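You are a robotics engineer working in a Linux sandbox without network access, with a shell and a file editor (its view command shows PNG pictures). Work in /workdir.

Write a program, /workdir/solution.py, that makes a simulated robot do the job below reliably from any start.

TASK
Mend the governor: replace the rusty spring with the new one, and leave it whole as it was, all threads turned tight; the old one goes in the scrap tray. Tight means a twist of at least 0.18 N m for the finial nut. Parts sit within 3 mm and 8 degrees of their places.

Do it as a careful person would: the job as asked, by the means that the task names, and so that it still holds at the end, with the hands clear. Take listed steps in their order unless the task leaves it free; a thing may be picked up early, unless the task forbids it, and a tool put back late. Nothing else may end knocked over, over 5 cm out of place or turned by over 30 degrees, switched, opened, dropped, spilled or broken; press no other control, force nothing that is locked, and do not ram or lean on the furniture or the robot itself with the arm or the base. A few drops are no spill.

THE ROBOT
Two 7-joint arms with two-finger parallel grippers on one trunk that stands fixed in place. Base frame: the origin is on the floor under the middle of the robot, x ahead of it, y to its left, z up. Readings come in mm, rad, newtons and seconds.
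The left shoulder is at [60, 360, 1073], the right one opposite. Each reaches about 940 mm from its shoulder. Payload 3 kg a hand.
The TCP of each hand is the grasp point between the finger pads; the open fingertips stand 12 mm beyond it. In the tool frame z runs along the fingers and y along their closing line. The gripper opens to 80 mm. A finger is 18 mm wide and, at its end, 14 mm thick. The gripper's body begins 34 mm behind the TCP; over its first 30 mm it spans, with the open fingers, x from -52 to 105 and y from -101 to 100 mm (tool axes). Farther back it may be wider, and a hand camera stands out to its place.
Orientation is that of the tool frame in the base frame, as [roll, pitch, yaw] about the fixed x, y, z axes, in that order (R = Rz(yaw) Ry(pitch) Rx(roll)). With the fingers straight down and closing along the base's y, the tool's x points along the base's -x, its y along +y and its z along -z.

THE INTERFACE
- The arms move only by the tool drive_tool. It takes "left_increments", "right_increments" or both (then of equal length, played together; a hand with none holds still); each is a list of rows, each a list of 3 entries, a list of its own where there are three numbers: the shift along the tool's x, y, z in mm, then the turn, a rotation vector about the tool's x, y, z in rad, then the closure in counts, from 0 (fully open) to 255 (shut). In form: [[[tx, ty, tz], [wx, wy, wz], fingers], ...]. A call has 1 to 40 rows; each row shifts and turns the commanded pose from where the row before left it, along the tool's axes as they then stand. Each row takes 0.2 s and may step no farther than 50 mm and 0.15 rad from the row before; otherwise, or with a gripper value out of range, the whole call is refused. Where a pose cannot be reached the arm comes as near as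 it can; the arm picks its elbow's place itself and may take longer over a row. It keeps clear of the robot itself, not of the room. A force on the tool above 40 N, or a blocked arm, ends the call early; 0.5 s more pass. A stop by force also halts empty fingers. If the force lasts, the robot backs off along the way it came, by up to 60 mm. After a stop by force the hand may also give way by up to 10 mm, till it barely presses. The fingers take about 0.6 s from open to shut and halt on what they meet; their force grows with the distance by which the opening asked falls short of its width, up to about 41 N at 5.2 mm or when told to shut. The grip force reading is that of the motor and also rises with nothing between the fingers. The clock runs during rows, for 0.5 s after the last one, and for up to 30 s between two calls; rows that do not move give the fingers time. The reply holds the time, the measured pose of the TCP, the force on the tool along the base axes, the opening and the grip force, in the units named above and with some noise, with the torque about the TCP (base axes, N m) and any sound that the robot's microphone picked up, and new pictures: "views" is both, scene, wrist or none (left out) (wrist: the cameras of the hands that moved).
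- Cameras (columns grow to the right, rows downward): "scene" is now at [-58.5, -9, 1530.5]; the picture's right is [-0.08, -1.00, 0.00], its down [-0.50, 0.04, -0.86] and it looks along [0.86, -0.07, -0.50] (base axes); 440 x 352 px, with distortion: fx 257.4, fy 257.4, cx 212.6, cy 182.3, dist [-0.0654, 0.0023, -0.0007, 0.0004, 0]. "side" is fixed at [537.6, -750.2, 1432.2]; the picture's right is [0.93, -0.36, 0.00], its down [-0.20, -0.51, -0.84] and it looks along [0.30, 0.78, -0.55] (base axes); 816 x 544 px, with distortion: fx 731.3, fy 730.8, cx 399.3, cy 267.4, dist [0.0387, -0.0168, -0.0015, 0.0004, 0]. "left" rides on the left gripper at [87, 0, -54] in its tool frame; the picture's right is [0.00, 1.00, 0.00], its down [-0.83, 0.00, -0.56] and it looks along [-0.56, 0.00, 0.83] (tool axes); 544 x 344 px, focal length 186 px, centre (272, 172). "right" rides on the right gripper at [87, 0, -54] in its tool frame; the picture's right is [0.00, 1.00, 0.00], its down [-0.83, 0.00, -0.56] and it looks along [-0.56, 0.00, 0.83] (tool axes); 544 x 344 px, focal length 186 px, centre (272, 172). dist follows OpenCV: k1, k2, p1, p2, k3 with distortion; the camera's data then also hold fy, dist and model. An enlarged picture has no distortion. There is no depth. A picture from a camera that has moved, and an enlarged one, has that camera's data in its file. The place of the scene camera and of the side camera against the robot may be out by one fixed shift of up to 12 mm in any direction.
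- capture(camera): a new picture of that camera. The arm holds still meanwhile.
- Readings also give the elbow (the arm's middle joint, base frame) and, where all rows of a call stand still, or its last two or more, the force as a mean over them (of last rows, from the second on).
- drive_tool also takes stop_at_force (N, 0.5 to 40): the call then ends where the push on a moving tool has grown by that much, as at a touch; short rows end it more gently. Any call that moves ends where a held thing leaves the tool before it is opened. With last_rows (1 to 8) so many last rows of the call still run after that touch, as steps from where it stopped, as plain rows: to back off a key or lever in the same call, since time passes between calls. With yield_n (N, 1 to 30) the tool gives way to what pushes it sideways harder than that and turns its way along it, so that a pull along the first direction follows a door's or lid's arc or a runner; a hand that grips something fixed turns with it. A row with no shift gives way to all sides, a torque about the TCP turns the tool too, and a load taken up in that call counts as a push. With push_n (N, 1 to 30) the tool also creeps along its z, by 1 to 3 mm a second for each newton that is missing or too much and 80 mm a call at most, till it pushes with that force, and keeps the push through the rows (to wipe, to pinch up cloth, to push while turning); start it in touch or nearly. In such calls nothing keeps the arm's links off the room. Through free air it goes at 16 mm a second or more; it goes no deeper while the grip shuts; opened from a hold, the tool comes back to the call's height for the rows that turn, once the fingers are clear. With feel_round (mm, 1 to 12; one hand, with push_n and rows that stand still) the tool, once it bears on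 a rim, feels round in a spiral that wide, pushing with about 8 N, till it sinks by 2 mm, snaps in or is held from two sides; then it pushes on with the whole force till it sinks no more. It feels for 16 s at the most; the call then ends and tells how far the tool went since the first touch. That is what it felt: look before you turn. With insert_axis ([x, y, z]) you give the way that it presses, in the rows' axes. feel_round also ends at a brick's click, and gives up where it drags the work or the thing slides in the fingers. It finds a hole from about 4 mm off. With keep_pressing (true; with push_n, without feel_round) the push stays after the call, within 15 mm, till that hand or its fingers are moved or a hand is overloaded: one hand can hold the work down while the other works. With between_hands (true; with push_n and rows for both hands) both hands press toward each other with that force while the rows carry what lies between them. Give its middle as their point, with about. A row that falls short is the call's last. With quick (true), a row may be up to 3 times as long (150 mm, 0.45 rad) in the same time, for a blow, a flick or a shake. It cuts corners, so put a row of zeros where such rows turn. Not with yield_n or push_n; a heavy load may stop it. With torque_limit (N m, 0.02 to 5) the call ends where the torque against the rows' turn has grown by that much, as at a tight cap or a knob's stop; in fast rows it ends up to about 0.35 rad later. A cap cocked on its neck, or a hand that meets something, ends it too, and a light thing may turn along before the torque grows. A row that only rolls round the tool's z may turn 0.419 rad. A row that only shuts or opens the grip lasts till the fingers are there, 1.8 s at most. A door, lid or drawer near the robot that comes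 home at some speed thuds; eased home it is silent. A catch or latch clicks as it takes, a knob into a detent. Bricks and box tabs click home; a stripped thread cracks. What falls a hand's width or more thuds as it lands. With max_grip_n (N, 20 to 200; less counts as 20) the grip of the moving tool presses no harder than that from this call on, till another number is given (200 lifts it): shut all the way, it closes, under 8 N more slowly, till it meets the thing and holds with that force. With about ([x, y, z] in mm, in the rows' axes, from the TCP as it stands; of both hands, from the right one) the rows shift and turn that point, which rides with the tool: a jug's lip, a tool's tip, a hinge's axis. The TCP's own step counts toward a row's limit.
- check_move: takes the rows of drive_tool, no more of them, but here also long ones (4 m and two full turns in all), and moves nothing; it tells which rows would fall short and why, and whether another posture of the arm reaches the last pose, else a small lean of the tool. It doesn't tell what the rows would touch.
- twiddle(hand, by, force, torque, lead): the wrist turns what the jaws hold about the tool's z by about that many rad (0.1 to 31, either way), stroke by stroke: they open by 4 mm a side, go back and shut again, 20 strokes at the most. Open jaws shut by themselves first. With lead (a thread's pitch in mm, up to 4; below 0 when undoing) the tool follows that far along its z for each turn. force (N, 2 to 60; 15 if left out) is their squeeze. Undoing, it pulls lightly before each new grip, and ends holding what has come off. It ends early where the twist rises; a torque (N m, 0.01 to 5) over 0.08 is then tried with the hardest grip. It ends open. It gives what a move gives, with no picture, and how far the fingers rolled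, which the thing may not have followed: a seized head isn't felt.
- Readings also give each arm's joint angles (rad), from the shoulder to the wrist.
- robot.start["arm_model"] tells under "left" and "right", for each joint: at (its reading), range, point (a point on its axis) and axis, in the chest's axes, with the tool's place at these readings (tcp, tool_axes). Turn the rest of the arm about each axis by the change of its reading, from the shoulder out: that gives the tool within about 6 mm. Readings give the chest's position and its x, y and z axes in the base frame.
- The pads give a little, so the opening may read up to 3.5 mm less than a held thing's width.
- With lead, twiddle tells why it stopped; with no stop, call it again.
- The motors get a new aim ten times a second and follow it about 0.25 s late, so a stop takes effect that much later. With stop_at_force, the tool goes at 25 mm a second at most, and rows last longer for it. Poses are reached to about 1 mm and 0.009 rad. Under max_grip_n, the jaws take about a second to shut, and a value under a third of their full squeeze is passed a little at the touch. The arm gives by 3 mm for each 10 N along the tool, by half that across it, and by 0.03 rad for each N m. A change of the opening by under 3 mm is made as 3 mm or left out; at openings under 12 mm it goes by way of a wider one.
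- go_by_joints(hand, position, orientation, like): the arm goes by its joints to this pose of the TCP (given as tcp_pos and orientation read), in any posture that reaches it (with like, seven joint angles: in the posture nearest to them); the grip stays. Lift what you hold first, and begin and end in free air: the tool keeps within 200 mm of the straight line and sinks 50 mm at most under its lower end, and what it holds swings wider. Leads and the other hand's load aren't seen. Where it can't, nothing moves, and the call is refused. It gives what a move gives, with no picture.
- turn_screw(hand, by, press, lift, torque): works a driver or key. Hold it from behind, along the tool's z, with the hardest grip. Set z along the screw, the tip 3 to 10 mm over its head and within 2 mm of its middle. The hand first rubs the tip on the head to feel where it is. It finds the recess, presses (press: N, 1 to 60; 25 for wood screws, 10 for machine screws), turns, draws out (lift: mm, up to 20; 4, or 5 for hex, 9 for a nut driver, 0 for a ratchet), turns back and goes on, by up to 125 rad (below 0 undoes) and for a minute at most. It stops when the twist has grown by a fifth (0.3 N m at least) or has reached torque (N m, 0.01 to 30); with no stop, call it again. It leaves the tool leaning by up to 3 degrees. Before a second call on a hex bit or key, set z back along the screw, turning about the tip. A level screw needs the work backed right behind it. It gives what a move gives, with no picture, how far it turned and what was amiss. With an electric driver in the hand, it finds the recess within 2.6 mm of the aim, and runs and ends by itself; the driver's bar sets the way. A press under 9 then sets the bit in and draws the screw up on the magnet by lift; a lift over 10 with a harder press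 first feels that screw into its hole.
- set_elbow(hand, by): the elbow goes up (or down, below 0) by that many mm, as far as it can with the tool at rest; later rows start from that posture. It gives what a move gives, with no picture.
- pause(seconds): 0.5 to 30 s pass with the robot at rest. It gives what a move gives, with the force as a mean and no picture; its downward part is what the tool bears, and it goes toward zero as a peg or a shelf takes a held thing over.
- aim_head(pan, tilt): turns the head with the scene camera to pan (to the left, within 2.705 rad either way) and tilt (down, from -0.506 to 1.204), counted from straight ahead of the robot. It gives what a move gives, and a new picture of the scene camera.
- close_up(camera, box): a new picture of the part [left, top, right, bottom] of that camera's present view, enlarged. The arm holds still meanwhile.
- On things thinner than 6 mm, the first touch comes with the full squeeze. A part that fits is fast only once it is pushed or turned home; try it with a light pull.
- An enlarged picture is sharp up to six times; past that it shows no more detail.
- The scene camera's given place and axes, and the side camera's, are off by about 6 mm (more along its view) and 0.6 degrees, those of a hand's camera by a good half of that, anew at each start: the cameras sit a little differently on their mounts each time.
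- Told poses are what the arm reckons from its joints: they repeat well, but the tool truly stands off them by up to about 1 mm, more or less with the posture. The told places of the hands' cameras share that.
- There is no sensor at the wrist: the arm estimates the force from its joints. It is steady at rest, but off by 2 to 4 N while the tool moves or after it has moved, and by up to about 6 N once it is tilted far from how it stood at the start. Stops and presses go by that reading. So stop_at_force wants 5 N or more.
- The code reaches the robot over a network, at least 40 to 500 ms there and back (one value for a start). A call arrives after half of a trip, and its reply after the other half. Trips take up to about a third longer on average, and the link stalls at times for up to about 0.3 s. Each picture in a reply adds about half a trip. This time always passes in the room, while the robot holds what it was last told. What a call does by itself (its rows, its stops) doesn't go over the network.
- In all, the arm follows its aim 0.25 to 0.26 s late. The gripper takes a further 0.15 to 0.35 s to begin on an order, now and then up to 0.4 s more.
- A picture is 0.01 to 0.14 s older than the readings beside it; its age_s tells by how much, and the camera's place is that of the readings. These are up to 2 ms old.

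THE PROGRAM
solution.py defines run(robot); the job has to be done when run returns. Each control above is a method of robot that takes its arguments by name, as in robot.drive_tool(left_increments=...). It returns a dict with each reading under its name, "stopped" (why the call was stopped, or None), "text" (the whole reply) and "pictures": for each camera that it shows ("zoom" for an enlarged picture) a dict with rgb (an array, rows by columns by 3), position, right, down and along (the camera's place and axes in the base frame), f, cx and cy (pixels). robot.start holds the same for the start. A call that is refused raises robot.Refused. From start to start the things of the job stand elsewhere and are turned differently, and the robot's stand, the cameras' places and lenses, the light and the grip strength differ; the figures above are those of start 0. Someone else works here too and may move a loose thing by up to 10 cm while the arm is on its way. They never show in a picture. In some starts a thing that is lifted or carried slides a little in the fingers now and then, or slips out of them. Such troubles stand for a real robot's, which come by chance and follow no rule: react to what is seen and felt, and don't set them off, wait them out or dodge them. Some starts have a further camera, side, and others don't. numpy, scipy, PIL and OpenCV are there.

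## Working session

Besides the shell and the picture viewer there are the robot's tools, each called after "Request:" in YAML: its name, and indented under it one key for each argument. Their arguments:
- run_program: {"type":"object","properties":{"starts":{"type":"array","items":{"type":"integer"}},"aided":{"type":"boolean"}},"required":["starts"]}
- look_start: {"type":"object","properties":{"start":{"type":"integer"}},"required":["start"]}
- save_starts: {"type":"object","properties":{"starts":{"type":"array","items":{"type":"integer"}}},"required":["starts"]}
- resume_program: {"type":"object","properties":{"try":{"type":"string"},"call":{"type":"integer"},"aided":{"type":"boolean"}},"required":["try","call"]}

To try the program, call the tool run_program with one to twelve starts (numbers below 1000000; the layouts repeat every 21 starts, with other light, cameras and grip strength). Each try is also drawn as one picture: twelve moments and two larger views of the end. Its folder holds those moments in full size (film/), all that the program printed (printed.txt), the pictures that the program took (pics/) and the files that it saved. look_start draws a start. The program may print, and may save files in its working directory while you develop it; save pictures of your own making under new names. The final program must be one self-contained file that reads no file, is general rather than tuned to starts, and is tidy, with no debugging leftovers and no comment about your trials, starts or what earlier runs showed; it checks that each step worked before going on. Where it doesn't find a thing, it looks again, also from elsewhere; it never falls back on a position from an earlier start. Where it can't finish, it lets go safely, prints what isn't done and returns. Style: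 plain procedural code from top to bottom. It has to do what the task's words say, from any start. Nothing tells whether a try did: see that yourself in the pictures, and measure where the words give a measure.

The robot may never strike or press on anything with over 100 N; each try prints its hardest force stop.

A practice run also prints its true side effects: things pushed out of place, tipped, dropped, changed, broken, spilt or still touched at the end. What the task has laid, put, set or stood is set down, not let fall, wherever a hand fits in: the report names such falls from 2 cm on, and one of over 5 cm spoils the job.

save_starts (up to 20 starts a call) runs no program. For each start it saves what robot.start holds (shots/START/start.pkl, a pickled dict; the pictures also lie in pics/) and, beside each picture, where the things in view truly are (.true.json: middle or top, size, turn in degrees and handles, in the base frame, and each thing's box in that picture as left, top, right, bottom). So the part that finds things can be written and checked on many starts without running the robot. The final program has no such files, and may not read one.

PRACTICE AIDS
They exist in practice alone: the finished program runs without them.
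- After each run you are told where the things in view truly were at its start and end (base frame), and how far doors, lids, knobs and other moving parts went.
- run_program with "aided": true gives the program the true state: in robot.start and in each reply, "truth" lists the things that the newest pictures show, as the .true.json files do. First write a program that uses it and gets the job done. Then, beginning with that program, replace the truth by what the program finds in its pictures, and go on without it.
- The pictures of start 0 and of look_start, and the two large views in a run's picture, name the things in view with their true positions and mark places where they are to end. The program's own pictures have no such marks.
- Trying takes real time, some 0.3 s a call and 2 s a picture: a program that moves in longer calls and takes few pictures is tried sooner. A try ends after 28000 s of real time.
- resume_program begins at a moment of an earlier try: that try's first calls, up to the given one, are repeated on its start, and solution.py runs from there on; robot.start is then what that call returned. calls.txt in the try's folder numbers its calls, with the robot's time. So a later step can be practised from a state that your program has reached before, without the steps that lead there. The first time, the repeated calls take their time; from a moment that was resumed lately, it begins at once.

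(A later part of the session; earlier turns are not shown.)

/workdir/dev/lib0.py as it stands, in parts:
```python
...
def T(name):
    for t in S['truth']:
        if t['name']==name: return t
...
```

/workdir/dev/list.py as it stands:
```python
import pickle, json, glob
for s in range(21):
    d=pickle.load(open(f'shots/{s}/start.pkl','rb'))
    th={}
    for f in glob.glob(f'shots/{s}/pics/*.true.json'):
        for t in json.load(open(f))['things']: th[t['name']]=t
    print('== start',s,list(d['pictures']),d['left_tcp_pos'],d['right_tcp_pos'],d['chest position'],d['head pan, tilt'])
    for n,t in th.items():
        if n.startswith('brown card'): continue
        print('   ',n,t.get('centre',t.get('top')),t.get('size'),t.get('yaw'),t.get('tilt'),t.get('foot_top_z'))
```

Request:
resume_program:
  try: "runs/006_start1"
  call: 7
  aided: true

```text
start 1: the program ran to its end; ended at 50 s after 32 calls; force stops 0; side effects: none; picture: runs/017_start1/film.png
truly, at the start (base frame, mm): spring middle [498.0, 6.0, 754.0], turned -159.0 degrees; governor sleeve middle [495.0, -100.0, 850.0], turned -180.0 degrees; three-ball governor head middle [495.0, -105.0, 886.0], turned -180.0 degrees; finial nut middle [495.0, -100.0, 925.0], turned -180.0 degrees; rusty spring middle [495.0, -100.0, 826.0], turned -180.0 degrees; scrap tray top [645.0, -35.0, 744.0], turned -180.0 degrees; leaflet middle [488.0, -432.0, 873.0], turned -178.0 degrees; scrap tray middle [645.0, -35.0, 752.0], turned -180.0 degrees
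truly, at the end (base frame, mm): spring middle [498.0, 6.0, 754.0], turned -159.0 degrees; governor sleeve middle [495.0, -100.0, 850.0], turned -180.0 degrees; three-ball governor head middle [495.0, -105.0, 886.0], turned -180.0 degrees; finial nut middle [495.0, -100.0, 925.0], turned -94.0 degrees; rusty spring middle [495.0, -100.0, 826.0], turned -180.0 degrees; scrap tray top [645.0, -35.0, 744.0], turned -180.0 degrees; peg board middle [340.0, -65.0, 750.0], turned -180.0 degrees; scrap tray middle [645.0, -35.0, 752.0], turned -180.0 degrees; red handwheel middle [760.0, -125.0, 749.0], turned -180.0 degrees; steam whistle middle [764.0, -41.0, 749.0], turned 170.0 degrees; leaflet middle [488.0, -432.0, 873.0], turned -178.0 degrees; bronze injector middle [764.0, -204.0, 749.0], turned -168.0 degrees; pressure gauge middle [764.0, 50.0, 749.0], turned -172.0 degrees; brown card box right side middle [852.0, -70.0, 741.0], turned to 0.0 degrees (shut 90.0, open 0.0); brown card box right back ear middle [852.0, -158.0, 741.0], turned to 0.0 degrees (shut 90.0, open 0.0); brown card box right front ear middle [852.0, 20.0, 741.0], turned to -0.0 degrees (shut 90.0, open 0.0)
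truly, parts that move: brown card box right side turns from 90 (shut) to 0 (open) degrees: 0 at the start, 0 to 0 on the way, 0 at the end; brown card box right back ear turns from 90 (shut) to 0 (open) degrees: 0 at the start, 0 to 0 on the way, 0 at the end; brown card box right front ear turns from 90 (shut) to 0 (open) degrees: -0 at the start, -0 to -0 on the way, -0 at the end
STOP stopped in row 2 (left hand): the torque grew by the amount 
lim 0.06 rolled 0.012 [0.02, -0.07, 0.14] True nut -179.0 head 180.0
lim 0.1 rolled 0.239 [-0.24, 0.28, -0.04] False nut -166.0 head -180.0
STOP stopped in row 4 (left hand): the torque grew by the amount 
lim 0.14 rolled 0.038 [-0.21, 0.31, -0.04] True nut -163.0 head -180.0
lim 0.18 rolled 0.234 [-0.2, -0.23, -0.05] False nut -150.0 head -180.0
lim 0.22 rolled 0.245 [-0.02, 0.09, 0.02] False nut -136.0 head -180.0
lim 0.26 rolled 0.237 [-0.07, 0.15, 0.07] False nut -122.0 head -180.0
lim 0.3 rolled 0.245 [-0.03, 0.12, -0.05] False nut -108.0 head -180.0
lim 0.35 rolled 0.236 [-0.21, 0.14, -0.01] False nut -94.0 head -180.0
```

Request:
save_starts:
  starts: [21,22,23,24,25,26,27,28,29,30,31,32,33,34,35,36,37,38,39,40]

```text
shots/21: start.pkl, pics/000_scene.true.json, pics/000_right.true.json, pics/000_left.true.json, pics/000_side.true.json
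shots/22: start.pkl, pics/000_scene.true.json, pics/000_right.true.json, pics/000_left.true.json, pics/000_side.true.json
shots/23: start.pkl, pics/000_scene.true.json, pics/000_right.true.json, pics/000_left.true.json, pics/000_side.true.json
shots/24: start.pkl, pics/000_scene.true.json, pics/000_right.true.json, pics/000_left.true.json, pics/000_side.true.json
shots/25: start.pkl, pics/000_scene.true.json, pics/000_right.true.json, pics/000_left.true.json, pics/000_side.true.json
shots/26: start.pkl, pics/000_scene.true.json, pics/000_right.true.json, pics/000_left.true.json, pics/000_side.true.json
shots/27: start.pkl, pics/000_scene.true.json, pics/000_right.true.json, pics/000_left.true.json, pics/000_side.true.json
shots/28: start.pkl, pics/000_scene.true.json, pics/000_right.true.json, pics/000_left.true.json, pics/000_side.true.json
shots/29: start.pkl, pics/000_scene.true.json, pics/000_right.true.json, pics/000_left.true.json, pics/000_side.true.json
shots/30: start.pkl, pics/000_scene.true.json, pics/000_right.true.json, pics/000_left.true.json, pics/000_side.true.json
shots/31: start.pkl, pics/000_scene.true.json, pics/000_right.true.json, pics/000_left.true.json, pics/000_side.true.json
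shots/32: start.pkl, pics/000_scene.true.json, pics/000_right.true.json, pics/000_left.true.json, pics/000_side.true.json
shots/33: start.pkl, pics/000_scene.true.json, pics/000_right.true.json, pics/000_left.true.json, pics/000_side.true.json
shots/34: start.pkl, pics/000_scene.true.json, pics/000_right.true.json, pics/000_left.true.json, pics/000_side.true.json
shots/35: start.pkl, pics/000_scene.true.json, pics/000_right.true.json, pics/000_left.true.json, pics/000_side.true.json
shots/36: start.pkl, pics/000_scene.true.json, pics/000_right.true.json, pics/000_left.true.json, pics/000_side.true.json
shots/37: start.pkl, pics/000_scene.true.json, pics/000_right.true.json, pics/000_left.true.json, pics/000_side.true.json
shots/38: start.pkl, pics/000_scene.true.json, pics/000_right.true.json, pics/000_left.true.json, pics/000_side.true.json
shots/39: start.pkl, pics/000_scene.true.json, pics/000_right.true.json, pics/000_left.true.json, pics/000_side.true.json
shots/40: start.pkl, pics/000_scene.true.json, pics/000_right.true.json, pics/000_left.true.json, pics/000_side.true.json
```

```bash
cd /workdir; cat > dev/col.py <<'E'
import pickle, json, glob, numpy as np, cv2, collections
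np.set_printoptions(precision=2,suppress=True,linewidth=200)
def truth(s):
    th={}
    for f in glob.glob(f'shots/{s}/pics/*.true.json'):
        for t in json.load(open(f))['things']: th[t['name']]=t
    return th
if __name__=='__main__':
  acc=collections.defaultdict(list); nside=0; fs=collections.defaultdict(list)
  for s in range(41):
    d=pickle.load(open(f'shots/{s}/start.pkl','rb')); nside+='side' in d['pictures']
    if s>20: 
        a,b=truth(s),truth(s-21); print(s,a['spring']['centre'] if 'spring' in a else None,b['spring']['centre'],d['left_tcp_pos'],end=' | ')
    for c,p in d['pictures'].items():
        im=p['rgb'].astype(np.float32)+1
        g=np.median((im/im.mean(2,keepdims=True)).reshape(-1,3),0); acc['gain'].append([*g]); fs[c].append((p['f'],*p['rgb'].shape[:2]))
        hsv=cv2.cvtColor(im/g/255,cv2.COLOR_RGB2HSV)
        for t in json.load(open(f'shots/{s}/pics/000_{c}.true.json'))['things']:
            if 'box' in t and t['name'] in('spring','finial nut','rusty spring','governor sleeve','scrap tray','peg board'):
                x0,y0,x1,y1=t['box']; q=hsv[y0:y1+1,x0:x1+1].reshape(-1,3); q=q[q[:,1]>=np.percentile(q[:,1],60)]
                hh=(q[:,0]+60)%360-60
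                acc[t['name']].append([np.median(hh),np.median(q[:,1]),np.median(q[:,2])])
  print('\nside',nside)
  for k,v in acc.items(): print(k,len(v),np.percentile(v,[1,10,50,90,99],axis=0).T.round(2).tolist())
  for k,v in fs.items(): print(k,np.min(v,0),np.max(v,0))
E
python3 dev/col.py
```

```text
21 [866.0, -129.0, 751.0] [866.0, -128.0, 751.0] [534.4, 168.4, 1198.1] | 22 [498.0, 6.0, 754.0] [498.0, 6.0, 754.0] [593.1, 171.0, 1145.3] | 23 [413.0, -196.0, 754.0] [413.0, -196.0, 754.0] [633.7, 95.2, 1217.1] | 24 [606.0, -161.0, 751.0] [606.0, -161.0, 751.0] [539.0, 181.5, 1221.9] | 25 [656.0, -108.0, 754.0] [656.0, -108.0, 754.0] [660.1, 228.3, 1220.4] | 26 [463.0, -26.0, 754.0] [463.0, -26.0, 754.0] [656.2, 99.4, 1123.9] | 27 [473.0, 2.0, 754.0] [473.0, 2.0, 754.0] [563.3, 268.1, 1191.2] | 28 [633.0, -200.0, 754.0] [633.0, -199.0, 754.0] [501.2, 151.0, 1211.3] | 29 [695.0, -99.0, 754.0] [695.0, -99.0, 754.0] [558.9, 268.9, 1136.7] | 30 [777.0, 5.0, 754.0] [777.0, 5.0, 754.0] [654.9, 222.1, 1142.8] | 31 [459.0, -171.0, 754.0] [459.0, -171.0, 754.0] [601.2, 172.7, 1213.5] | 32 [245.0, -103.0, 754.0] [245.0, -103.0, 754.0] [588.0, 35.2, 1222.7] | 33 [681.0, -125.0, 762.0] [681.0, -125.0, 762.0] [559.6, 220.0, 1206.8] | 34 [383.0, -11.0, 754.0] [383.0, -11.0, 754.0] [636.1, 185.2, 1161.7] | 35 [679.0, -54.0, 751.0] [679.0, -54.0, 751.0] [615.6, 168.6, 1145.0] | 36 [420.0, -35.0, 762.0] [420.0, -35.0, 762.0] [331.7, 53.1, 1135.2] | 37 [638.0, -60.0, 751.0] [638.0, -60.0, 751.0] [622.4, 297.6, 1127.7] | 38 [649.0, -130.0, 754.0] [649.0, -130.0, 754.0] [552.7, 153.3, 1184.2] | 39 [738.0, 29.0, 762.0] [738.0, 29.0, 762.0] [620.6, 286.4, 1207.3] | 40 [562.0, -50.0, 754.0] [562.0, -50.0, 754.0] [526.0, 201.4, 1166.0] | 
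side 41
gain 164 [[0.9, 0.96, 0.99, 1.02, 1.06], [1.0, 1.01, 1.01, 1.02, 1.04], [0.93, 0.96, 0.99, 1.03, 1.08]]
spring 144 [[213.42, 215.81, 217.16, 218.07, 218.95], [0.37, 0.4, 0.46, 0.49, 0.51], [0.27, 0.33, 0.44, 0.55, 0.74]]
finial nut 160 [[36.6, 37.33, 38.12, 38.85, 39.61], [0.5, 0.55, 0.62, 0.65, 0.69], [0.27, 0.33, 0.4, 0.45, 0.54]]
governor sleeve 119 [[22.0, 23.23, 24.85, 27.68, 32.91], [0.55, 0.58, 0.63, 0.66, 0.7], [0.21, 0.24, 0.33, 0.38, 0.53]]
rusty spring 134 [[21.48, 22.28, 23.64, 26.14, 28.57], [0.61, 0.63, 0.68, 0.73, 0.78], [0.22, 0.26, 0.34, 0.4, 0.51]]
scrap tray 48 [[3.2, 3.48, 4.12, 4.78, 5.54], [0.57, 0.65, 0.69, 0.7, 0.72], [0.38, 0.41, 0.5, 0.61, 0.83]]
peg board 32 [[24.47, 27.6, 28.98, 29.88, 32.84], [0.2, 0.31, 0.36, 0.38, 0.4], [0.22, 0.3, 0.39, 0.46, 0.74]]
scene [204.8 352.  440. ] [260.4 352.  440. ]
right [185.8 344.  544. ] [185.8 344.  544. ]
left [185.8 344.  544. ] [185.8 344.  544. ]
side [494.3 544.  816. ] [731.3 544.  816. ]
```

```bash
cd /workdir; ls; ls dev; cat dev/lib0.py; ls runs; ls shots | head -50
```

```text
dev
pics
runs
shots
solution.py
start0
v
col.py
grid.py
ik0.py
last.sh
lib0.py
list.py
mont.py
t1.py
t10.py
t11.py
t2.py
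t3.py
t4.py
t5.py
t6.py
t7.py
t8.py
t9.py
tile.py
import numpy as np, cv2, math
from scipy.spatial.transform import Rotation as Rot
np.set_printoptions(precision=2,suppress=True,linewidth=200)
S={}
def unit(v):
    v=np.array(v,float); return v/np.linalg.norm(v)
def proj(p, X):
    d=np.array(X,float)-p['position']
    z=d@p['along']
    return np.array([p['cx']+p['f']*(d@p['right'])/z, p['cy']+p['f']*(d@p['down'])/z]).T
def note(r):
    if 't' in r: S['r']=r
    if 'truth' in r: S['truth']=r['truth']
    return r
def pose(h):
    r=S['r']; return np.array(r[h+'_tcp_pos'],float), Rot.from_euler('xyz',r[h+'_orientation']).as_matrix()
def rows_to(p0,R0,p1,R1,g,mm=40,rad=0.12):
    w=Rot.from_matrix(R0.T@R1).as_rotvec()
    n=max(1,int(math.ceil(max(np.linalg.norm(p1-p0)/mm,np.linalg.norm(w)/rad))))
    rows=[];R=R0
    for i in range(n):
        rows.append([(R.T@(p1-p0)/n).tolist(),(w/n).tolist(),g]); R=R@Rot.from_rotvec(w/n).as_matrix()
    return rows
def drive(h,rows,**k):
    for i in range(0,len(rows),40):
        r=note(S['robot'].drive_tool(**{h+'_increments':rows[i:i+40]},**k))
        if r['stopped']: print('STOP',r['stopped'][:60]); break
    return r
def move(h,p=None,R=None,mm=40,rad=0.12,**k):
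    p0,R0=pose(h)
    p=p0 if p is None else np.array(p,float); R=R0 if R is None else R
    r=drive(h,rows_to(p0,R0,p,R,S['g'][h],mm,rad),**k)
    p1,R1=pose(h)
    print(h,'at',p1,'F',r[h+'_contact_force'],'w',r[h+'_grip_width'],'t',r['t'],r.get(h+' hand fell short',''))
    return r
def grip(h,g,**k):
    S['g'][h]=g
    r=drive(h,[[[0,0,0],[0,0,0],g]],**k)
    if S.get('v',1): print('grip',g,r[h+'_grip_width'],r[h+'_grip_force'])
    return r
def cnt(w): return int(round(255*(1-w/80)))
def tool(head,tilt):
    "head: heading (deg) of the tool's x seen from above; tilt: fingers lean toward that heading"
    a,t=np.radians(head),np.radians(tilt)
    hd=np.array([np.cos(a),np.sin(a),0]); up=np.array([0,0,1.])
    z=hd*np.sin(t)-up*np.cos(t); x=hd*np.cos(t)+up*np.sin(t)
    return np.column_stack([x,np.cross(z,x),z])
def begin(robot):
    S['robot']=robot; note(robot.start); S['g']={'left':0,'right':0}
def zoom(cam,c,w,h):
    return note(S['robot'].close_up(camera=cam,box=[int(c[0]-w/2),int(c[1]-h/2),int(c[0]+w/2),int(c[1]+h/2)]))['pictures']['zoom']
def side(X,w=136):
    return zoom('side',proj(S['robot'].start['pictures']['side'],X),w,w*2/3)
def show_truth():
    for t in S.get('truth',[]):
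        if isinstance(t,dict) and not t['name'].startswith(('brown','leaf','press')): print('   T',{k:v for k,v in t.items() if k not in('box','boxes','size')})
def brief(r):
    import re
    return ' | '.join(l for l in r['text'].split('\n') if not re.match(r'(left|right)_|chest|head pan|t:',l))
def extra(r):
    return {k:v for k,v in r.items() if not k.startswith(('left_','right_','chest','head','text','pictures','truth'))}
def T(name):
    for t in S['truth']:
        if t['name']==name: return t
def goto(h,p,R,**k):
    move(h,p,R,**k); 
    p1,R1=pose(h)
    if np.linalg.norm(p1-p)>0.3: move(h,p,R)
def turn_to(h,head,tilt,p,via=None):
    "move with heading interpolated linearly (unwrapped degrees)"
    p0,R0=pose(h); h0,t0=S['ht'][h]
    n=int(max(abs(head-h0)/6.5,abs(tilt-t0)/5,np.linalg.norm(np.array(p)-p0)/40,1))+2
    rows=[];pa,Ra=p0,R0
    for i in range(1,n+1):
        pb=p0+(np.array(p)-p0)*i/n; Rb=tool(h0+(head-h0)*i/n,t0+(tilt-t0)*i/n)
        rows+=rows_to(pa,Ra,pb,Rb,S['g'][h],49,0.149); pa,Ra=pb,Rb
    S['ht'][h]=(head,tilt)
    drive(h,rows); return move(h,p,tool(head,tilt))
def tt(*names):
    for n in names:
        for t in S['truth']:
            if n in t['name'] and (n!='spring' or t['name']==n): print('   T',t['name'],t.get('centre'),'yaw',t.get('yaw'),'tilt',t.get('tilt'),t.get('foot_top_z'))
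SIDE={'position': np.array([1093.5,  261.3, 1500.5]), 'right': np.array([-0.4695,  0.8829,  0.    ]), 'down': np.array([ 0.5511,  0.2931, -0.7812]), 'along': np.array([-0.6898, -0.3668, -0.6242])}
def side(X,w=136):
    if 'side' not in S: S['side']=S['robot'].capture(camera='side')['pictures']['side']
    return zoom('side',proj(S['side'],X),w,w*2/3)
def begin(robot):
    S['robot']=robot; note(robot.start)
    if 'r' not in S: note(robot.pause(seconds=0.5))
    S['g']={h:cnt(S['r'][h+'_grip_width']) for h in('left','right')}
    for h in S['g']:
        if S['r'][h+'_grip_force']>5: S['g'][h]=255
    S['ht']={}
    for h in('left','right'):
        R=pose(h)[1]; S['ht'][h]=(np.degrees(np.arctan2(R[1,0],R[0,0]))%360,np.degrees(np.arcsin(R[2,0])))
def tw(h,**k):
    r=note(S['robot'].twiddle(hand=h,**k)); print(brief(r),r['stopped'],r['t'],r[h+'_tcp_pos'],r[h+'_orientation'],r[h+'_grip_width'],r[h+'_grip_force'],r[h+'_joint angles'][6]); return r
def rodr(a,t):
    K=np.array([[0,-a[2],a[1]],[a[2],0,-a[0]],[-a[1],a[0],0]]); return np.eye(3)+math.sin(t)*K+(1-math.cos(t))*K@K
def fk(m,q):
    R=np.eye(3); t=np.array([0,0,1073.]); P=[];A=[]
    for i in range(7):
        p=np.array(m['point'][i]); a=unit(m['axis'][i])
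        P.append(R@p+t); A.append(R@a)
        Ri=rodr(a,q[i]-m['at'][i]); t=t+R@(p-Ri@p); R=R@Ri
    return R@np.array(m['tcp'])+t, R@np.array(m['tool_axes']).T, np.array(P),np.array(A)
def ik(m,p,R,q,it=40):
    rg=np.array(m['range']); q=np.array(q,float); mid=rg.mean(1); half=(rg[:,1]-rg[:,0])/2
    for k in range(it):
        x,Rx,P,A=fk(m,q)
        e=np.r_[(p-x)/300,Rot.from_matrix(R@Rx.T).as_rotvec()]
        J=np.vstack([np.cross(A,x-P).T/300,A.T])
        Jp=J.T@np.linalg.inv(J@J.T+1e-3*np.eye(6))
        g=-((q-mid)/half)**7*0.3
        dq=Jp@e+((np.eye(7)-Jp@J)@g if k<it-8 else 0)
        dq*=min(1,0.4/(np.abs(dq).max()+1e-9))
        q=np.clip(q+dq,rg[:,0],rg[:,1])
    return q,np.linalg.norm(e),P

ARM={'left': {'at': [0.45134, -0.09774, 0.08395, 2.02807, 0.00855, 1.21126, 0.5318], 'range': [[-2.86234, 2.86234], [-1.72788, 1.72788], [-2.86234, 2.86234], [0.10472, 3.03687], [-2.86234, 2.86234], [-0.57596, 3.12414], [-3.64774, 2.07694]], 'point': [[60.0, 360.0, 0.0], [60.0, 360.0, 0.0], [32.3, 373.4, 314.5], [102.9, 331.5, 322.5], [437.3, 133.9, 264.5], [437.3, 133.9, 264.5], [513.1, 89.3, 157.4]], 'axis': [[0.0, 0.0, -1.0], [0.4362, 0.8998, 0.0], [0.0878, -0.0426, -0.9952], [0.5098, 0.8603, 0.0082], [-0.8067, 0.4746, 0.3522], [0.5072, 0.8619, 0.0001], [0.0003, -0.0003, 1.0]], 'slides': [False, False, False, False, False, False, False], 'tcp': [513.1, 89.4, 57.4], 'tool_axes': [[-1.0, 0.0002, 0.0003], [0.0002, 1.0, 0.0003], [-0.0003, 0.0003, -1.0]]}, 'right': {'at': [0.05882, -0.14783, -0.02513, 1.91428, -0.00419, 1.37567, 0.03299], 'range': [[-2.86234, 2.86234], [-1.72788, 1.72788], [-2.86234, 2.86234], [0.10472, 3.03687], [-2.86234, 2.86234], [-0.57596, 3.12414], [-3.64774, 2.07694]], 'point': [[60.0, -360.0, 0.0], [60.0, -360.0, 0.0], [13.5, -362.7, 312.6],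 [95.1, -360.0, 324.7], [487.6, -346.7, 331.0], [487.6, -346.7, 331.0], [575.5, -343.7, 223.9]], 'axis': [[0.0, 0.0, 1.0], [-0.0588, 0.9983, 0.0], [-0.1471, -0.0087, 0.9891], [-0.0339, 0.9994, 0.0037], [0.9803, 0.034, -0.1944], [-0.0347, 0.9994, -0.0004], [-0.0005, -0.0004, -1.0]], 'slides': [False, False, False, False, False, False, False], 'tcp': [575.4, -343.8, 123.9], 'tool_axes': [[-1.0, -0.0017, 0.0005], [-0.0017, 1.0, -0.0004], [-0.0005, -0.0004, -1.0]]}}
def jgo(h,p,R,q7s=(-2.8,-1,1.2)):
    m=ARM[h]; rg=np.array(m['range']); best=None
    for q7 in q7s:
        q0=np.array(m['at']); q0[6]=q7
        q,e,P=ik(m,np.array(p,float),R,q0)
        mg=np.minimum(q-rg[:,0],rg[:,1]-q).min() if e<0.01 else -1
        if best is None or mg>best[0]: best=(mg,q,P)
    print('want',best[1],'elbow',best[2][3])
    r=note(S['robot'].go_by_joints(hand=h,position=list(map(float,p)),orientation=Rot.from_matrix(R).as_euler('xyz').tolist(),like=best[1].tolist()))
    print(brief(r),r['t'],r[h+'_tcp_pos'],r[h+'_joint angles'],r[h+'_elbow'],r[h+'_contact_force'])
def wz(h,X,w=91):
    p0,R=pose(h)
    cam={'position':p0+R@[87,0,-54],'right':R[:,1],'down':R@[-0.8267,0,-0.5626],'along':R@[-0.5626,0,0.8267],'f':186,'cx':272,'cy':172}
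    return zoom(h,proj(cam,X),w,w*344/544)
def shift(h,d,n=1,**k):
    R=pose(h)[1]
    r=drive(h,[[(R.T@np.array(d,float)/n).tolist(),[0,0,0],S['g'][h]]]*n,**k)
    print('shift',d,r[h+'_tcp_pos'],r[h+'_orientation'],'F',r[h+'_contact_force'],'M',r[h+'_moment'],r['t']); return r


def insert(h,G,ztop,zseat):
    move(h,G+[0,0,ztop]); 
    r=move(h,G+[0,0,ztop-22],stop_at_force=6,mm=8)
    if r['stopped']:
        r=drive(h,[[[0,0,0],[0,0,0],255]]*3,push_n=8,feel_round=4,insert_axis=(pose(h)[1].T@[0,0,-1]).tolist()); print(brief(r),r[h+'_tcp_pos'])
    p=pose(h)[0]
    return move(h,[p[0],p[1],zseat-3],stop_at_force=8,mm=10)

def insert(h,G,ztop,zseat):
    move(h,G+[0,0,ztop]); p=G
    for i in range(4):
        r=move(h,[p[0],p[1],zseat-3],stop_at_force=8,mm=10); p=pose(h)[0]
        if p[2]<zseat+2: break
        r=drive(h,[[[0,0,0],[0,0,0],255]]*3,push_n=8,feel_round=3,insert_axis=(pose(h)[1].T@[0,0,-1]).tolist()); print(brief(r),r[h+'_tcp_pos'],r['t']); p=pose(h)[0]
def probe(h,sign,lims,step=0.02,n=12):
    for tq in lims:
        grip(h,255,max_grip_n=200); y0=S['r'][h+'_orientation'][2]
        r=drive(h,[[[0,0,0],[0,0,sign*step],255]]*n,torque_limit=tq)
        note(S['robot'].capture(camera='scene'))
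        print('lim',tq,'rolled',round(r[h+'_orientation'][2]-y0,3),r[h+'_moment'],bool(r['stopped']),'nut',T('finial nut')['yaw'],'head',T('three-ball governor head')['yaw'])
        grip(h,cnt(34))
003_start1
004_start1
005_start0
006_start1
007_start1
008_start1
009_start1
010_start1
011_start1
012_start1
013_start1
014_start1
015_start1
016_start1
017_start1
0
1
10
11
12
13
14
15
16
17
18
19
2
20
21
22
23
24
25
26
27
28
29
3
30
31
32
33
34
35
36
37
38
39
4
40
5
6
7
8
9
```

View /workdir/start0/pics/000_side.png

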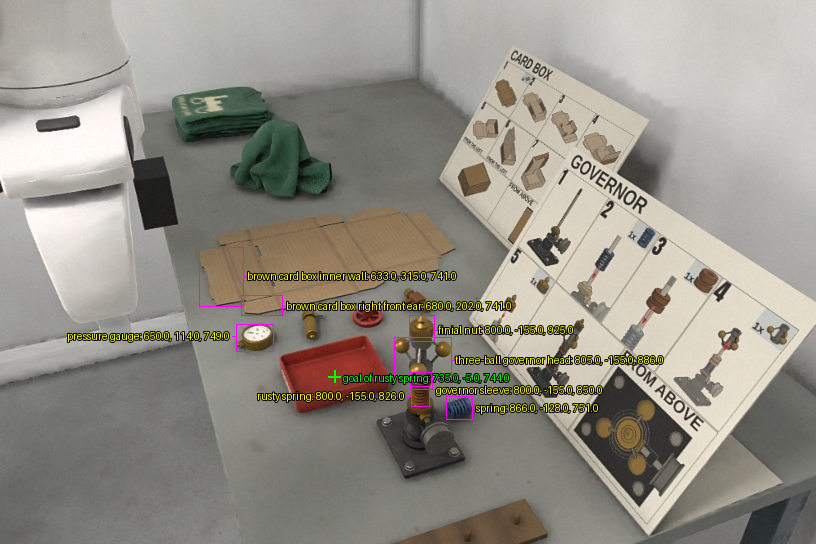

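```bash
cd /workdir; ls shots/1 shots/1/pics; cat shots/1/pics/000_side.true.json | head -c 5000; cat dev/col.py; cat dev/mont.py; cat dev/tile.py; cat dev/last.sh; ls runs/017_start1 runs/013_start1/pics | head -80
```

```text
shots/1:
pics
start.pkl

shots/1/pics:
000_left.json
000_left.png
000_left.true.json
000_right.json
000_right.png
000_right.true.json
000_scene.json
000_scene.png
000_scene.true.json
000_side.json
000_side.png
000_side.true.json
{"time_s": 0.0, "things": [{"name": "spring", "centre": [498.0, 6.0, 754.0], "size": [22.0, 22.0, 28.0], "yaw": -159.0, "tilt": 0, "foot_top_z": [740.0, 768.0], "box": [431, 383, 448, 408]}, {"name": "governor sleeve", "centre": [495.0, -100.0, 850.0], "size": [26.0, 26.0, 20.0], "yaw": -180.0, "tilt": 0, "foot_top_z": [840.0, 860.0], "box": [364, 317, 383, 331]}, {"name": "three-ball governor head", "centre": [495.0, -105.0, 886.0], "size": [74.0, 64.0, 52.0], "yaw": -180.0, "tilt": 0, "foot_top_z": [860.0, 912.0], "box": [349, 288, 398, 324]}, {"name": "finial nut", "centre": [495.0, -100.0, 925.0], "size": [27.0, 27.0, 26.0], "yaw": -180.0, "tilt": 0, "foot_top_z": [912.0, 938.0], "box": [362, 270, 383, 292]}, {"name": "rusty spring", "centre": [495.0, -100.0, 826.0], "size": [22.0, 22.0, 28.0], "yaw": -180.0, "tilt": 0, "foot_top_z": [812.0, 840.0], "box": [366, 328, 382, 345]}, {"name": "scrap tray", "top": [645.0, -35.0, 744.0], "size": [88.0, 118.0], "yaw": -180.0}, {"name": "leaflet", "centre": [488.0, -432.0, 873.0], "size": [420.0, 193.0, 265.0], "yaw": -178.0, "tilt": 0, "foot_top_z": [740.0, 1005.0], "box": [16, 95, 319, 410]}, {"name": "scrap tray", "centre": [645.0, -35.0, 752.0], "size": [100.0, 130.0, 25.0], "yaw": -180.0, "tilt": 0, "foot_top_z": [740.0, 765.0], "box": [298, 412, 422, 518]}]}import pickle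, json, glob, numpy as np, cv2, collections
np.set_printoptions(precision=2,suppress=True,linewidth=200)
def truth(s):
    th={}
    for f in glob.glob(f'shots/{s}/pics/*.true.json'):
        for t in json.load(open(f))['things']: th[t['name']]=t
    return th
if __name__=='__main__':
  acc=collections.defaultdict(list); nside=0; fs=collections.defaultdict(list)
  for s in range(41):
    d=pickle.load(open(f'shots/{s}/start.pkl','rb')); nside+='side' in d['pictures']
    if s>20: 
        a,b=truth(s),truth(s-21); print(s,a['spring']['centre'] if 'spring' in a else None,b['spring']['centre'],d['left_tcp_pos'],end=' | ')
    for c,p in d['pictures'].items():
        im=p['rgb'].astype(np.float32)+1
        g=np.median((im/im.mean(2,keepdims=True)).reshape(-1,3),0); acc['gain'].append([*g]); fs[c].append((p['f'],*p['rgb'].shape[:2]))
        hsv=cv2.cvtColor(im/g/255,cv2.COLOR_RGB2HSV)
        for t in json.load(open(f'shots/{s}/pics/000_{c}.true.json'))['things']:
            if 'box' in t and t['name'] in('spring','finial nut','rusty spring','governor sleeve','scrap tray','peg board'):
                x0,y0,x1,y1=t['box']; q=hsv[y0:y1+1,x0:x1+1].reshape(-1,3); q=q[q[:,1]>=np.percentile(q[:,1],60)]
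                hh=(q[:,0]+60)%360-60
                acc[t['name']].append([np.median(hh),np.median(q[:,1]),np.median(q[:,2])])
  print('\nside',nside)
  for k,v in acc.items(): print(k,len(v),np.percentile(v,[1,10,50,90,99],axis=0).T.round(2).tolist())
  for k,v in fs.items(): print(k,np.min(v,0),np.max(v,0))
import pickle, sys, numpy as np, cv2
cam=sys.argv[1]; out=sys.argv[2]; ss=[int(a) for a in sys.argv[4:]]; nc=int(sys.argv[3])
ims=[]
for s in ss:
    d=pickle.load(open(f'shots/{s}/start.pkl','rb'))
    im=d['pictures'][cam]['rgb'][:,:,::-1].copy()
    cv2.putText(im,str(s),(5,25),0,0.9,(0,0,255),2)
    ims.append(im)
H=max(i.shape[0] for i in ims); W=max(i.shape[1] for i in ims)
ims=[cv2.copyMakeBorder(i,0,H-i.shape[0],0,W-i.shape[1],0) for i in ims]
while len(ims)%nc: ims.append(np.zeros_like(ims[0]))
cv2.imwrite(out,np.vstack([np.hstack(ims[i:i+nc]) for i in range(0,len(ims),nc)]))
import sys, numpy as np, cv2
out=sys.argv[1]; nc=int(sys.argv[2]); sc=float(sys.argv[3]); fs=sys.argv[4:]
ims=[]
for f in fs:
    im=cv2.imread(f)
    if sc!=1: im=cv2.resize(im,None,fx=sc,fy=sc,interpolation=cv2.INTER_AREA if sc<1 else cv2.INTER_CUBIC)
    p=f.split('/'); cv2.putText(im,(p[1] if len(p)>2 else '')+' '+p[-1][:-4],(3,14),0,0.45,(0,0,255),1)
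    ims.append(im)
H=max(i.shape[0] for i in ims); W=max(i.shape[1] for i in ims)
ims=[cv2.copyMakeBorder(i,0,H-i.shape[0],0,W-i.shape[1],0) for i in ims]
while len(ims)%nc: ims.append(np.zeros_like(ims[0]))
cv2.imwrite(out,np.vstack([np.hstack(ims[i:i+nc]) for i in range(0,len(ims),nc)]))
#!/bin/bash
# usage: last.sh n_pics cols scale
cd /workdir; date; D=$(ls -d runs/* | tail -1); tail -1 $D/calls.txt; python3 dev/tile.py v/a.png $2 $3 $(ls $D/pics/*.png | tail -$1)
runs/013_start1/pics:
097_side.json
097_side.png
098_zoom.json
098_zoom.png
102_zoom.json
102_zoom.png
107_zoom.json
107_zoom.png
111_zoom.json
111_zoom.png
114_zoom.json
114_zoom.png
117_zoom.json
117_zoom.png
154_zoom.json
154_zoom.png
157_zoom.json
157_zoom.png

runs/017_start1:
calls.txt
film
film.png
pics
printed.txt
solution.py
```

```bash
cd /workdir; python3 dev/mont.py scene v/a.png 4 0 1 2 3 4 5 6 7 8 9 10 11; python3 dev/mont.py scene v/b.png 3 12 13 14 15 16 17 18 19 20; python3 dev/list.py 2>/dev/null | head -80
```

```text
== start 0 ['scene', 'right', 'left', 'side'] [486.7, 169.3, 1131.4] [506.4, -280.2, 1135.1] [-0.1, 0.1, 1073.1] [-0.084, 0.525]
    spring [866.0, -128.0, 751.0] [22.0, 22.0, 28.0] -88.0 90 [738.0, 764.0]
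    governor sleeve [800.0, -155.0, 850.0] [26.0, 26.0, 20.0] -90.0 0 [840.0, 860.0]
    three-ball governor head [805.0, -155.0, 886.0] [74.0, 64.0, 52.0] -90.0 0 [860.0, 912.0]
    finial nut [800.0, -155.0, 925.0] [27.0, 27.0, 26.0] -90.0 0 [912.0, 938.0]
    rusty spring [800.0, -155.0, 826.0] [22.0, 22.0, 28.0] -90.0 0 [812.0, 840.0]
    scrap tray [735.0, -5.0, 744.0] [88.0, 118.0] -90.0 None None
    pressure gauge [650.0, 114.0, 749.0] [45.0, 54.0, 19.0] -82.0 0 [740.0, 759.0]
== start 1 ['scene', 'right', 'left', 'side'] [513.1, 89.4, 1130.4] [575.5, -343.8, 1197.0] [0.0, 0.1, 1073.1] [-0.136, 0.859]
    spring [498.0, 6.0, 754.0] [22.0, 22.0, 28.0] -159.0 0 [740.0, 768.0]
    governor sleeve [495.0, -100.0, 850.0] [26.0, 26.0, 20.0] -180.0 0 [840.0, 860.0]
    three-ball governor head [495.0, -105.0, 886.0] [74.0, 64.0, 52.0] -180.0 0 [860.0, 912.0]
    finial nut [495.0, -100.0, 925.0] [27.0, 27.0, 26.0] -180.0 0 [912.0, 938.0]
    rusty spring [495.0, -100.0, 826.0] [22.0, 22.0, 28.0] -180.0 0 [812.0, 840.0]
    scrap tray [645.0, -35.0, 752.0] [100.0, 130.0, 25.0] -180.0 0 [740.0, 765.0]
    leaflet [488.0, -432.0, 873.0] [420.0, 193.0, 265.0] -178.0 0 [740.0, 1005.0]
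== start 2 ['scene', 'right', 'left', 'side'] [482.8, 49.0, 1200.4] [533.1, -405.0, 1205.5] [-0.1, -0.1, 1073.0] [-0.297, 0.859]
    spring [413.0, -196.0, 754.0] [22.0, 22.0, 28.0] 47.0 0 [740.0, 768.0]
    governor sleeve [495.0, -150.0, 850.0] [26.0, 26.0, 20.0] -180.0 0 [840.0, 860.0]
    three-ball governor head [495.0, -155.0, 886.0] [74.0, 64.0, 52.0] -180.0 0 [860.0, 912.0]
    finial nut [495.0, -150.0, 925.0] [27.0, 27.0, 26.0] -180.0 0 [912.0, 938.0]
    rusty spring [495.0, -150.0, 826.0] [22.0, 22.0, 28.0] -180.0 0 [812.0, 840.0]
    scrap tray [645.0, -85.0, 744.0] [88.0, 118.0] -180.0 None None
    leaflet [502.0, -423.0, 873.0] [420.0, 193.0, 265.0] -177.0 0 [740.0, 1005.0]
== start 3 ['scene', 'right', 'left', 'side'] [536.9, 151.9, 1139.7] [560.6, -329.2, 1212.5] [0.0, -0.1, 1073.2] [-0.143, 0.852]
    spring [606.0, -161.0, 751.0] [22.0, 22.0, 28.0] 32.0 90 [736.0, 766.0]
    governor sleeve [545.0, -100.0, 850.0] [26.0, 26.0, 20.0] -180.0 0 [840.0, 860.0]
    three-ball governor head [545.0, -105.0, 886.0] [74.0, 64.0, 52.0] -180.0 0 [860.0, 912.0]
    finial nut [545.0, -100.0, 925.0] [27.0, 27.0, 26.0] -180.0 0 [912.0, 938.0]
    rusty spring [545.0, -100.0, 826.0] [22.0, 22.0, 28.0] -180.0 0 [812.0, 840.0]
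    scrap tray [551.0, 23.0, 752.0] [100.0, 130.0, 25.0] 48.0 0 [740.0, 765.0]
    leaflet [551.0, -426.0, 873.0] [420.0, 193.0, 265.0] -177.0 0 [740.0, 1005.0]
== start 4 ['scene', 'right', 'left', 'side'] [516.7, 233.1, 1146.4] [500.8, -191.0, 1154.6] [-0.1, 0.2, 1073.1] [0.14, 0.735]
    spring [656.0, -108.0, 754.0] [22.0, 22.0, 28.0] 171.0 0 [740.0, 768.0]
    governor sleeve [750.0, -5.0, 850.0] [26.0, 26.0, 20.0] -90.0 0 [840.0, 860.0]
    three-ball governor head [755.0, -5.0, 886.0] [74.0, 64.0, 52.0] -90.0 0 [860.0, 912.0]
    finial nut [750.0, -5.0, 925.0] [27.0, 27.0, 26.0] -90.0 0 [912.0, 938.0]
    rusty spring [750.0, -5.0, 826.0] [22.0, 22.0, 28.0] -90.0 0 [812.0, 840.0]
    scrap tray [685.0, 145.0, 752.0] [100.0, 130.0, 25.0] -90.0 0 [740.0, 765.0]
    pressure gauge [600.0, 264.0, 749.0] [45.0, 54.0, 19.0] -82.0 0 [740.0, 759.0]
    steam whistle [691.0, 263.0, 749.0] [60.0, 32.0, 18.0] -100.0 0 [740.0, 758.0]
== start 5 ['scene', 'right', 'left', 'side'] [333.3, 40.9, 1163.4] [488.2, -414.0, 1202.7] [0.1, -0.0, 1073.0] [0.047, 0.691]
    spring [463.0, -26.0, 754.0] [22.0, 22.0, 28.0] -175.0 0 [740.0, 768.0]
    governor sleeve [545.0, -200.0, 850.0] [26.0, 26.0, 20.0] -180.0 0 [840.0, 860.0]
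    three-ball governor head [545.0, -205.0, 886.0] [74.0, 64.0, 52.0] -180.0 0 [860.0, 912.0]
    finial nut [545.0, -200.0, 925.0] [27.0, 27.0, 26.0] -180.0 0 [912.0, 938.0]
    rusty spring [545.0, -200.0, 826.0] [22.0, 22.0, 28.0] -180.0 0 [812.0, 840.0]
    scrap tray [695.0, -135.0, 744.0] [88.0, 118.0] -180.0 None None
    leaflet [556.0, -454.0, 873.0] [420.0, 193.0, 265.0] -178.0 0 [740.0, 1005.0]
== start 6 ['scene', 'right', 'left', 'side'] [554.1, 250.2, 1215.7] [562.4, -326.6, 1158.4] [-0.0, -0.0, 1072.9] [-0.091, 0.843]
    spring [473.0, 2.0, 754.0] [22.0, 22.0, 28.0] -69.0 0 [740.0, 768.0]
    governor sleeve [545.0, -50.0, 850.0] [26.0, 26.0, 20.0] -180.0 0 [840.0, 860.0]
    three-ball governor head [545.0, -55.0, 886.0] [74.0, 64.0, 52.0] -180.0 0 [860.0, 912.0]
    finial nut [545.0, -50.0, 925.0] [27.0, 27.0, 26.0] -180.0 0 [912.0, 938.0]
    rusty spring [545.0, -50.0, 826.0] [22.0, 22.0, 28.0] -180.0 0 [812.0, 840.0]
    scrap tray [695.0, 15.0, 744.0] [88.0, 118.0] -180.0 None None
    leaflet [546.0, -268.0, 873.0] [420.0, 193.0, 265.0] -179.0 0 [740.0, 1005.0]
== start 7 ['scene', 'right', 'left', 'side'] [517.8, 99.0, 1134.4] [478.9, -331.9, 1202.2] [0.1, 0.1, 1072.9] [-0.147, 0.773]
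    spring [633.0, -199.0, 754.0] [22.0, 22.0, 28.0] 123.0 0 [740.0, 768.0]
    governor sleeve [545.0, -100.0, 850.0] [26.0, 26.0, 20.0] -180.0 0 [840.0, 860.0]
    three-ball governor head [545.0, -105.0, 886.0] [74.0, 64.0, 52.0] -180.0 0 [860.0, 912.0]
    finial nut [545.0, -100.0, 925.0] [27.0, 27.0, 26.0] -180.0 0 [912.0, 938.0]
    rusty spring [545.0, -100.0, 826.0] [22.0, 22.0, 28.0] -180.0 0 [812.0, 840.0]
    scrap tray [695.0, -35.0, 752.0] [100.0, 130.0, 25.0] -180.0 0 [740.0, 765.0]
    leaflet [550.0, -414.0, 873.0] [420.0, 193.0, 265.0] -176.0 0 [740.0, 1005.0]
    peg board [390.0, -65.0, 750.0] [50.0, 220.0, 20.0] -180.0 0 [740.0, 760.0]
== start 8 ['scene', 'right', 'left', 'side'] [486.1, 218.8, 1146.6] [525.0, -188.6, 1222.0] [0.0, 0.3, 1072.9] [-0.157, 0.869]
    spring [695.0, -99.0, 754.0] [22.0, 22.0, 28.0] -64.0 0 [740.0, 768.0]
    governor sleeve [750.0, -5.0, 850.0] [26.0, 26.0, 20.0] -90.0 0 [840.0, 860.0]
    three-ball governor head [755.0, -5.0, 886.0] [74.0, 64.0, 52.0] -90.0 0 [860.0, 912.0]
    finial nut [750.0, -5.0, 925.0] [27.0, 27.0, 26.0] -90.0 0 [912.0, 938.0]
    rusty spring [750.0, -5.0, 826.0] [22.0, 22.0, 28.0] -90.0 0 [812.0, 840.0]
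    scrap tray [685.0, 145.0, 744.0] [88.0, 118.0] -90.0 None None
    pressure gauge [600.0, 264.0, 749.0] [45.0, 54.0, 19.0] -82.0 0 [740.0, 759.0]
    steam whistle [691.0, 263.0, 749.0] [60.0, 32.0, 18.0] -100.0 0 [740.0, 758.0]
== start 9 ['scene', 'right', 'left', 'side'] [509.0, 151.3, 1134.9] [499.2, -301.2, 1206.4] [-0.0, 0.1, 1073.0] [-0.265, 0.834]
    spring [777.0, 5.0, 754.0] [22.0, 22.0, 28.0] -65.0 0 [740.0, 768.0]
    governor sleeve [750.0, -105.0, 850.0] [26.0, 26.0, 20.0] -90.0 0 [840.0, 860.0]
    three-ball governor head [755.0, -105.0, 886.0] [74.0, 64.0, 52.0] -90.0 0 [860.0, 912.0]
    finial nut [750.0, -105.0, 925.0] [27.0, 27.0, 26.0] -90.0 0 [912.0, 938.0]
```

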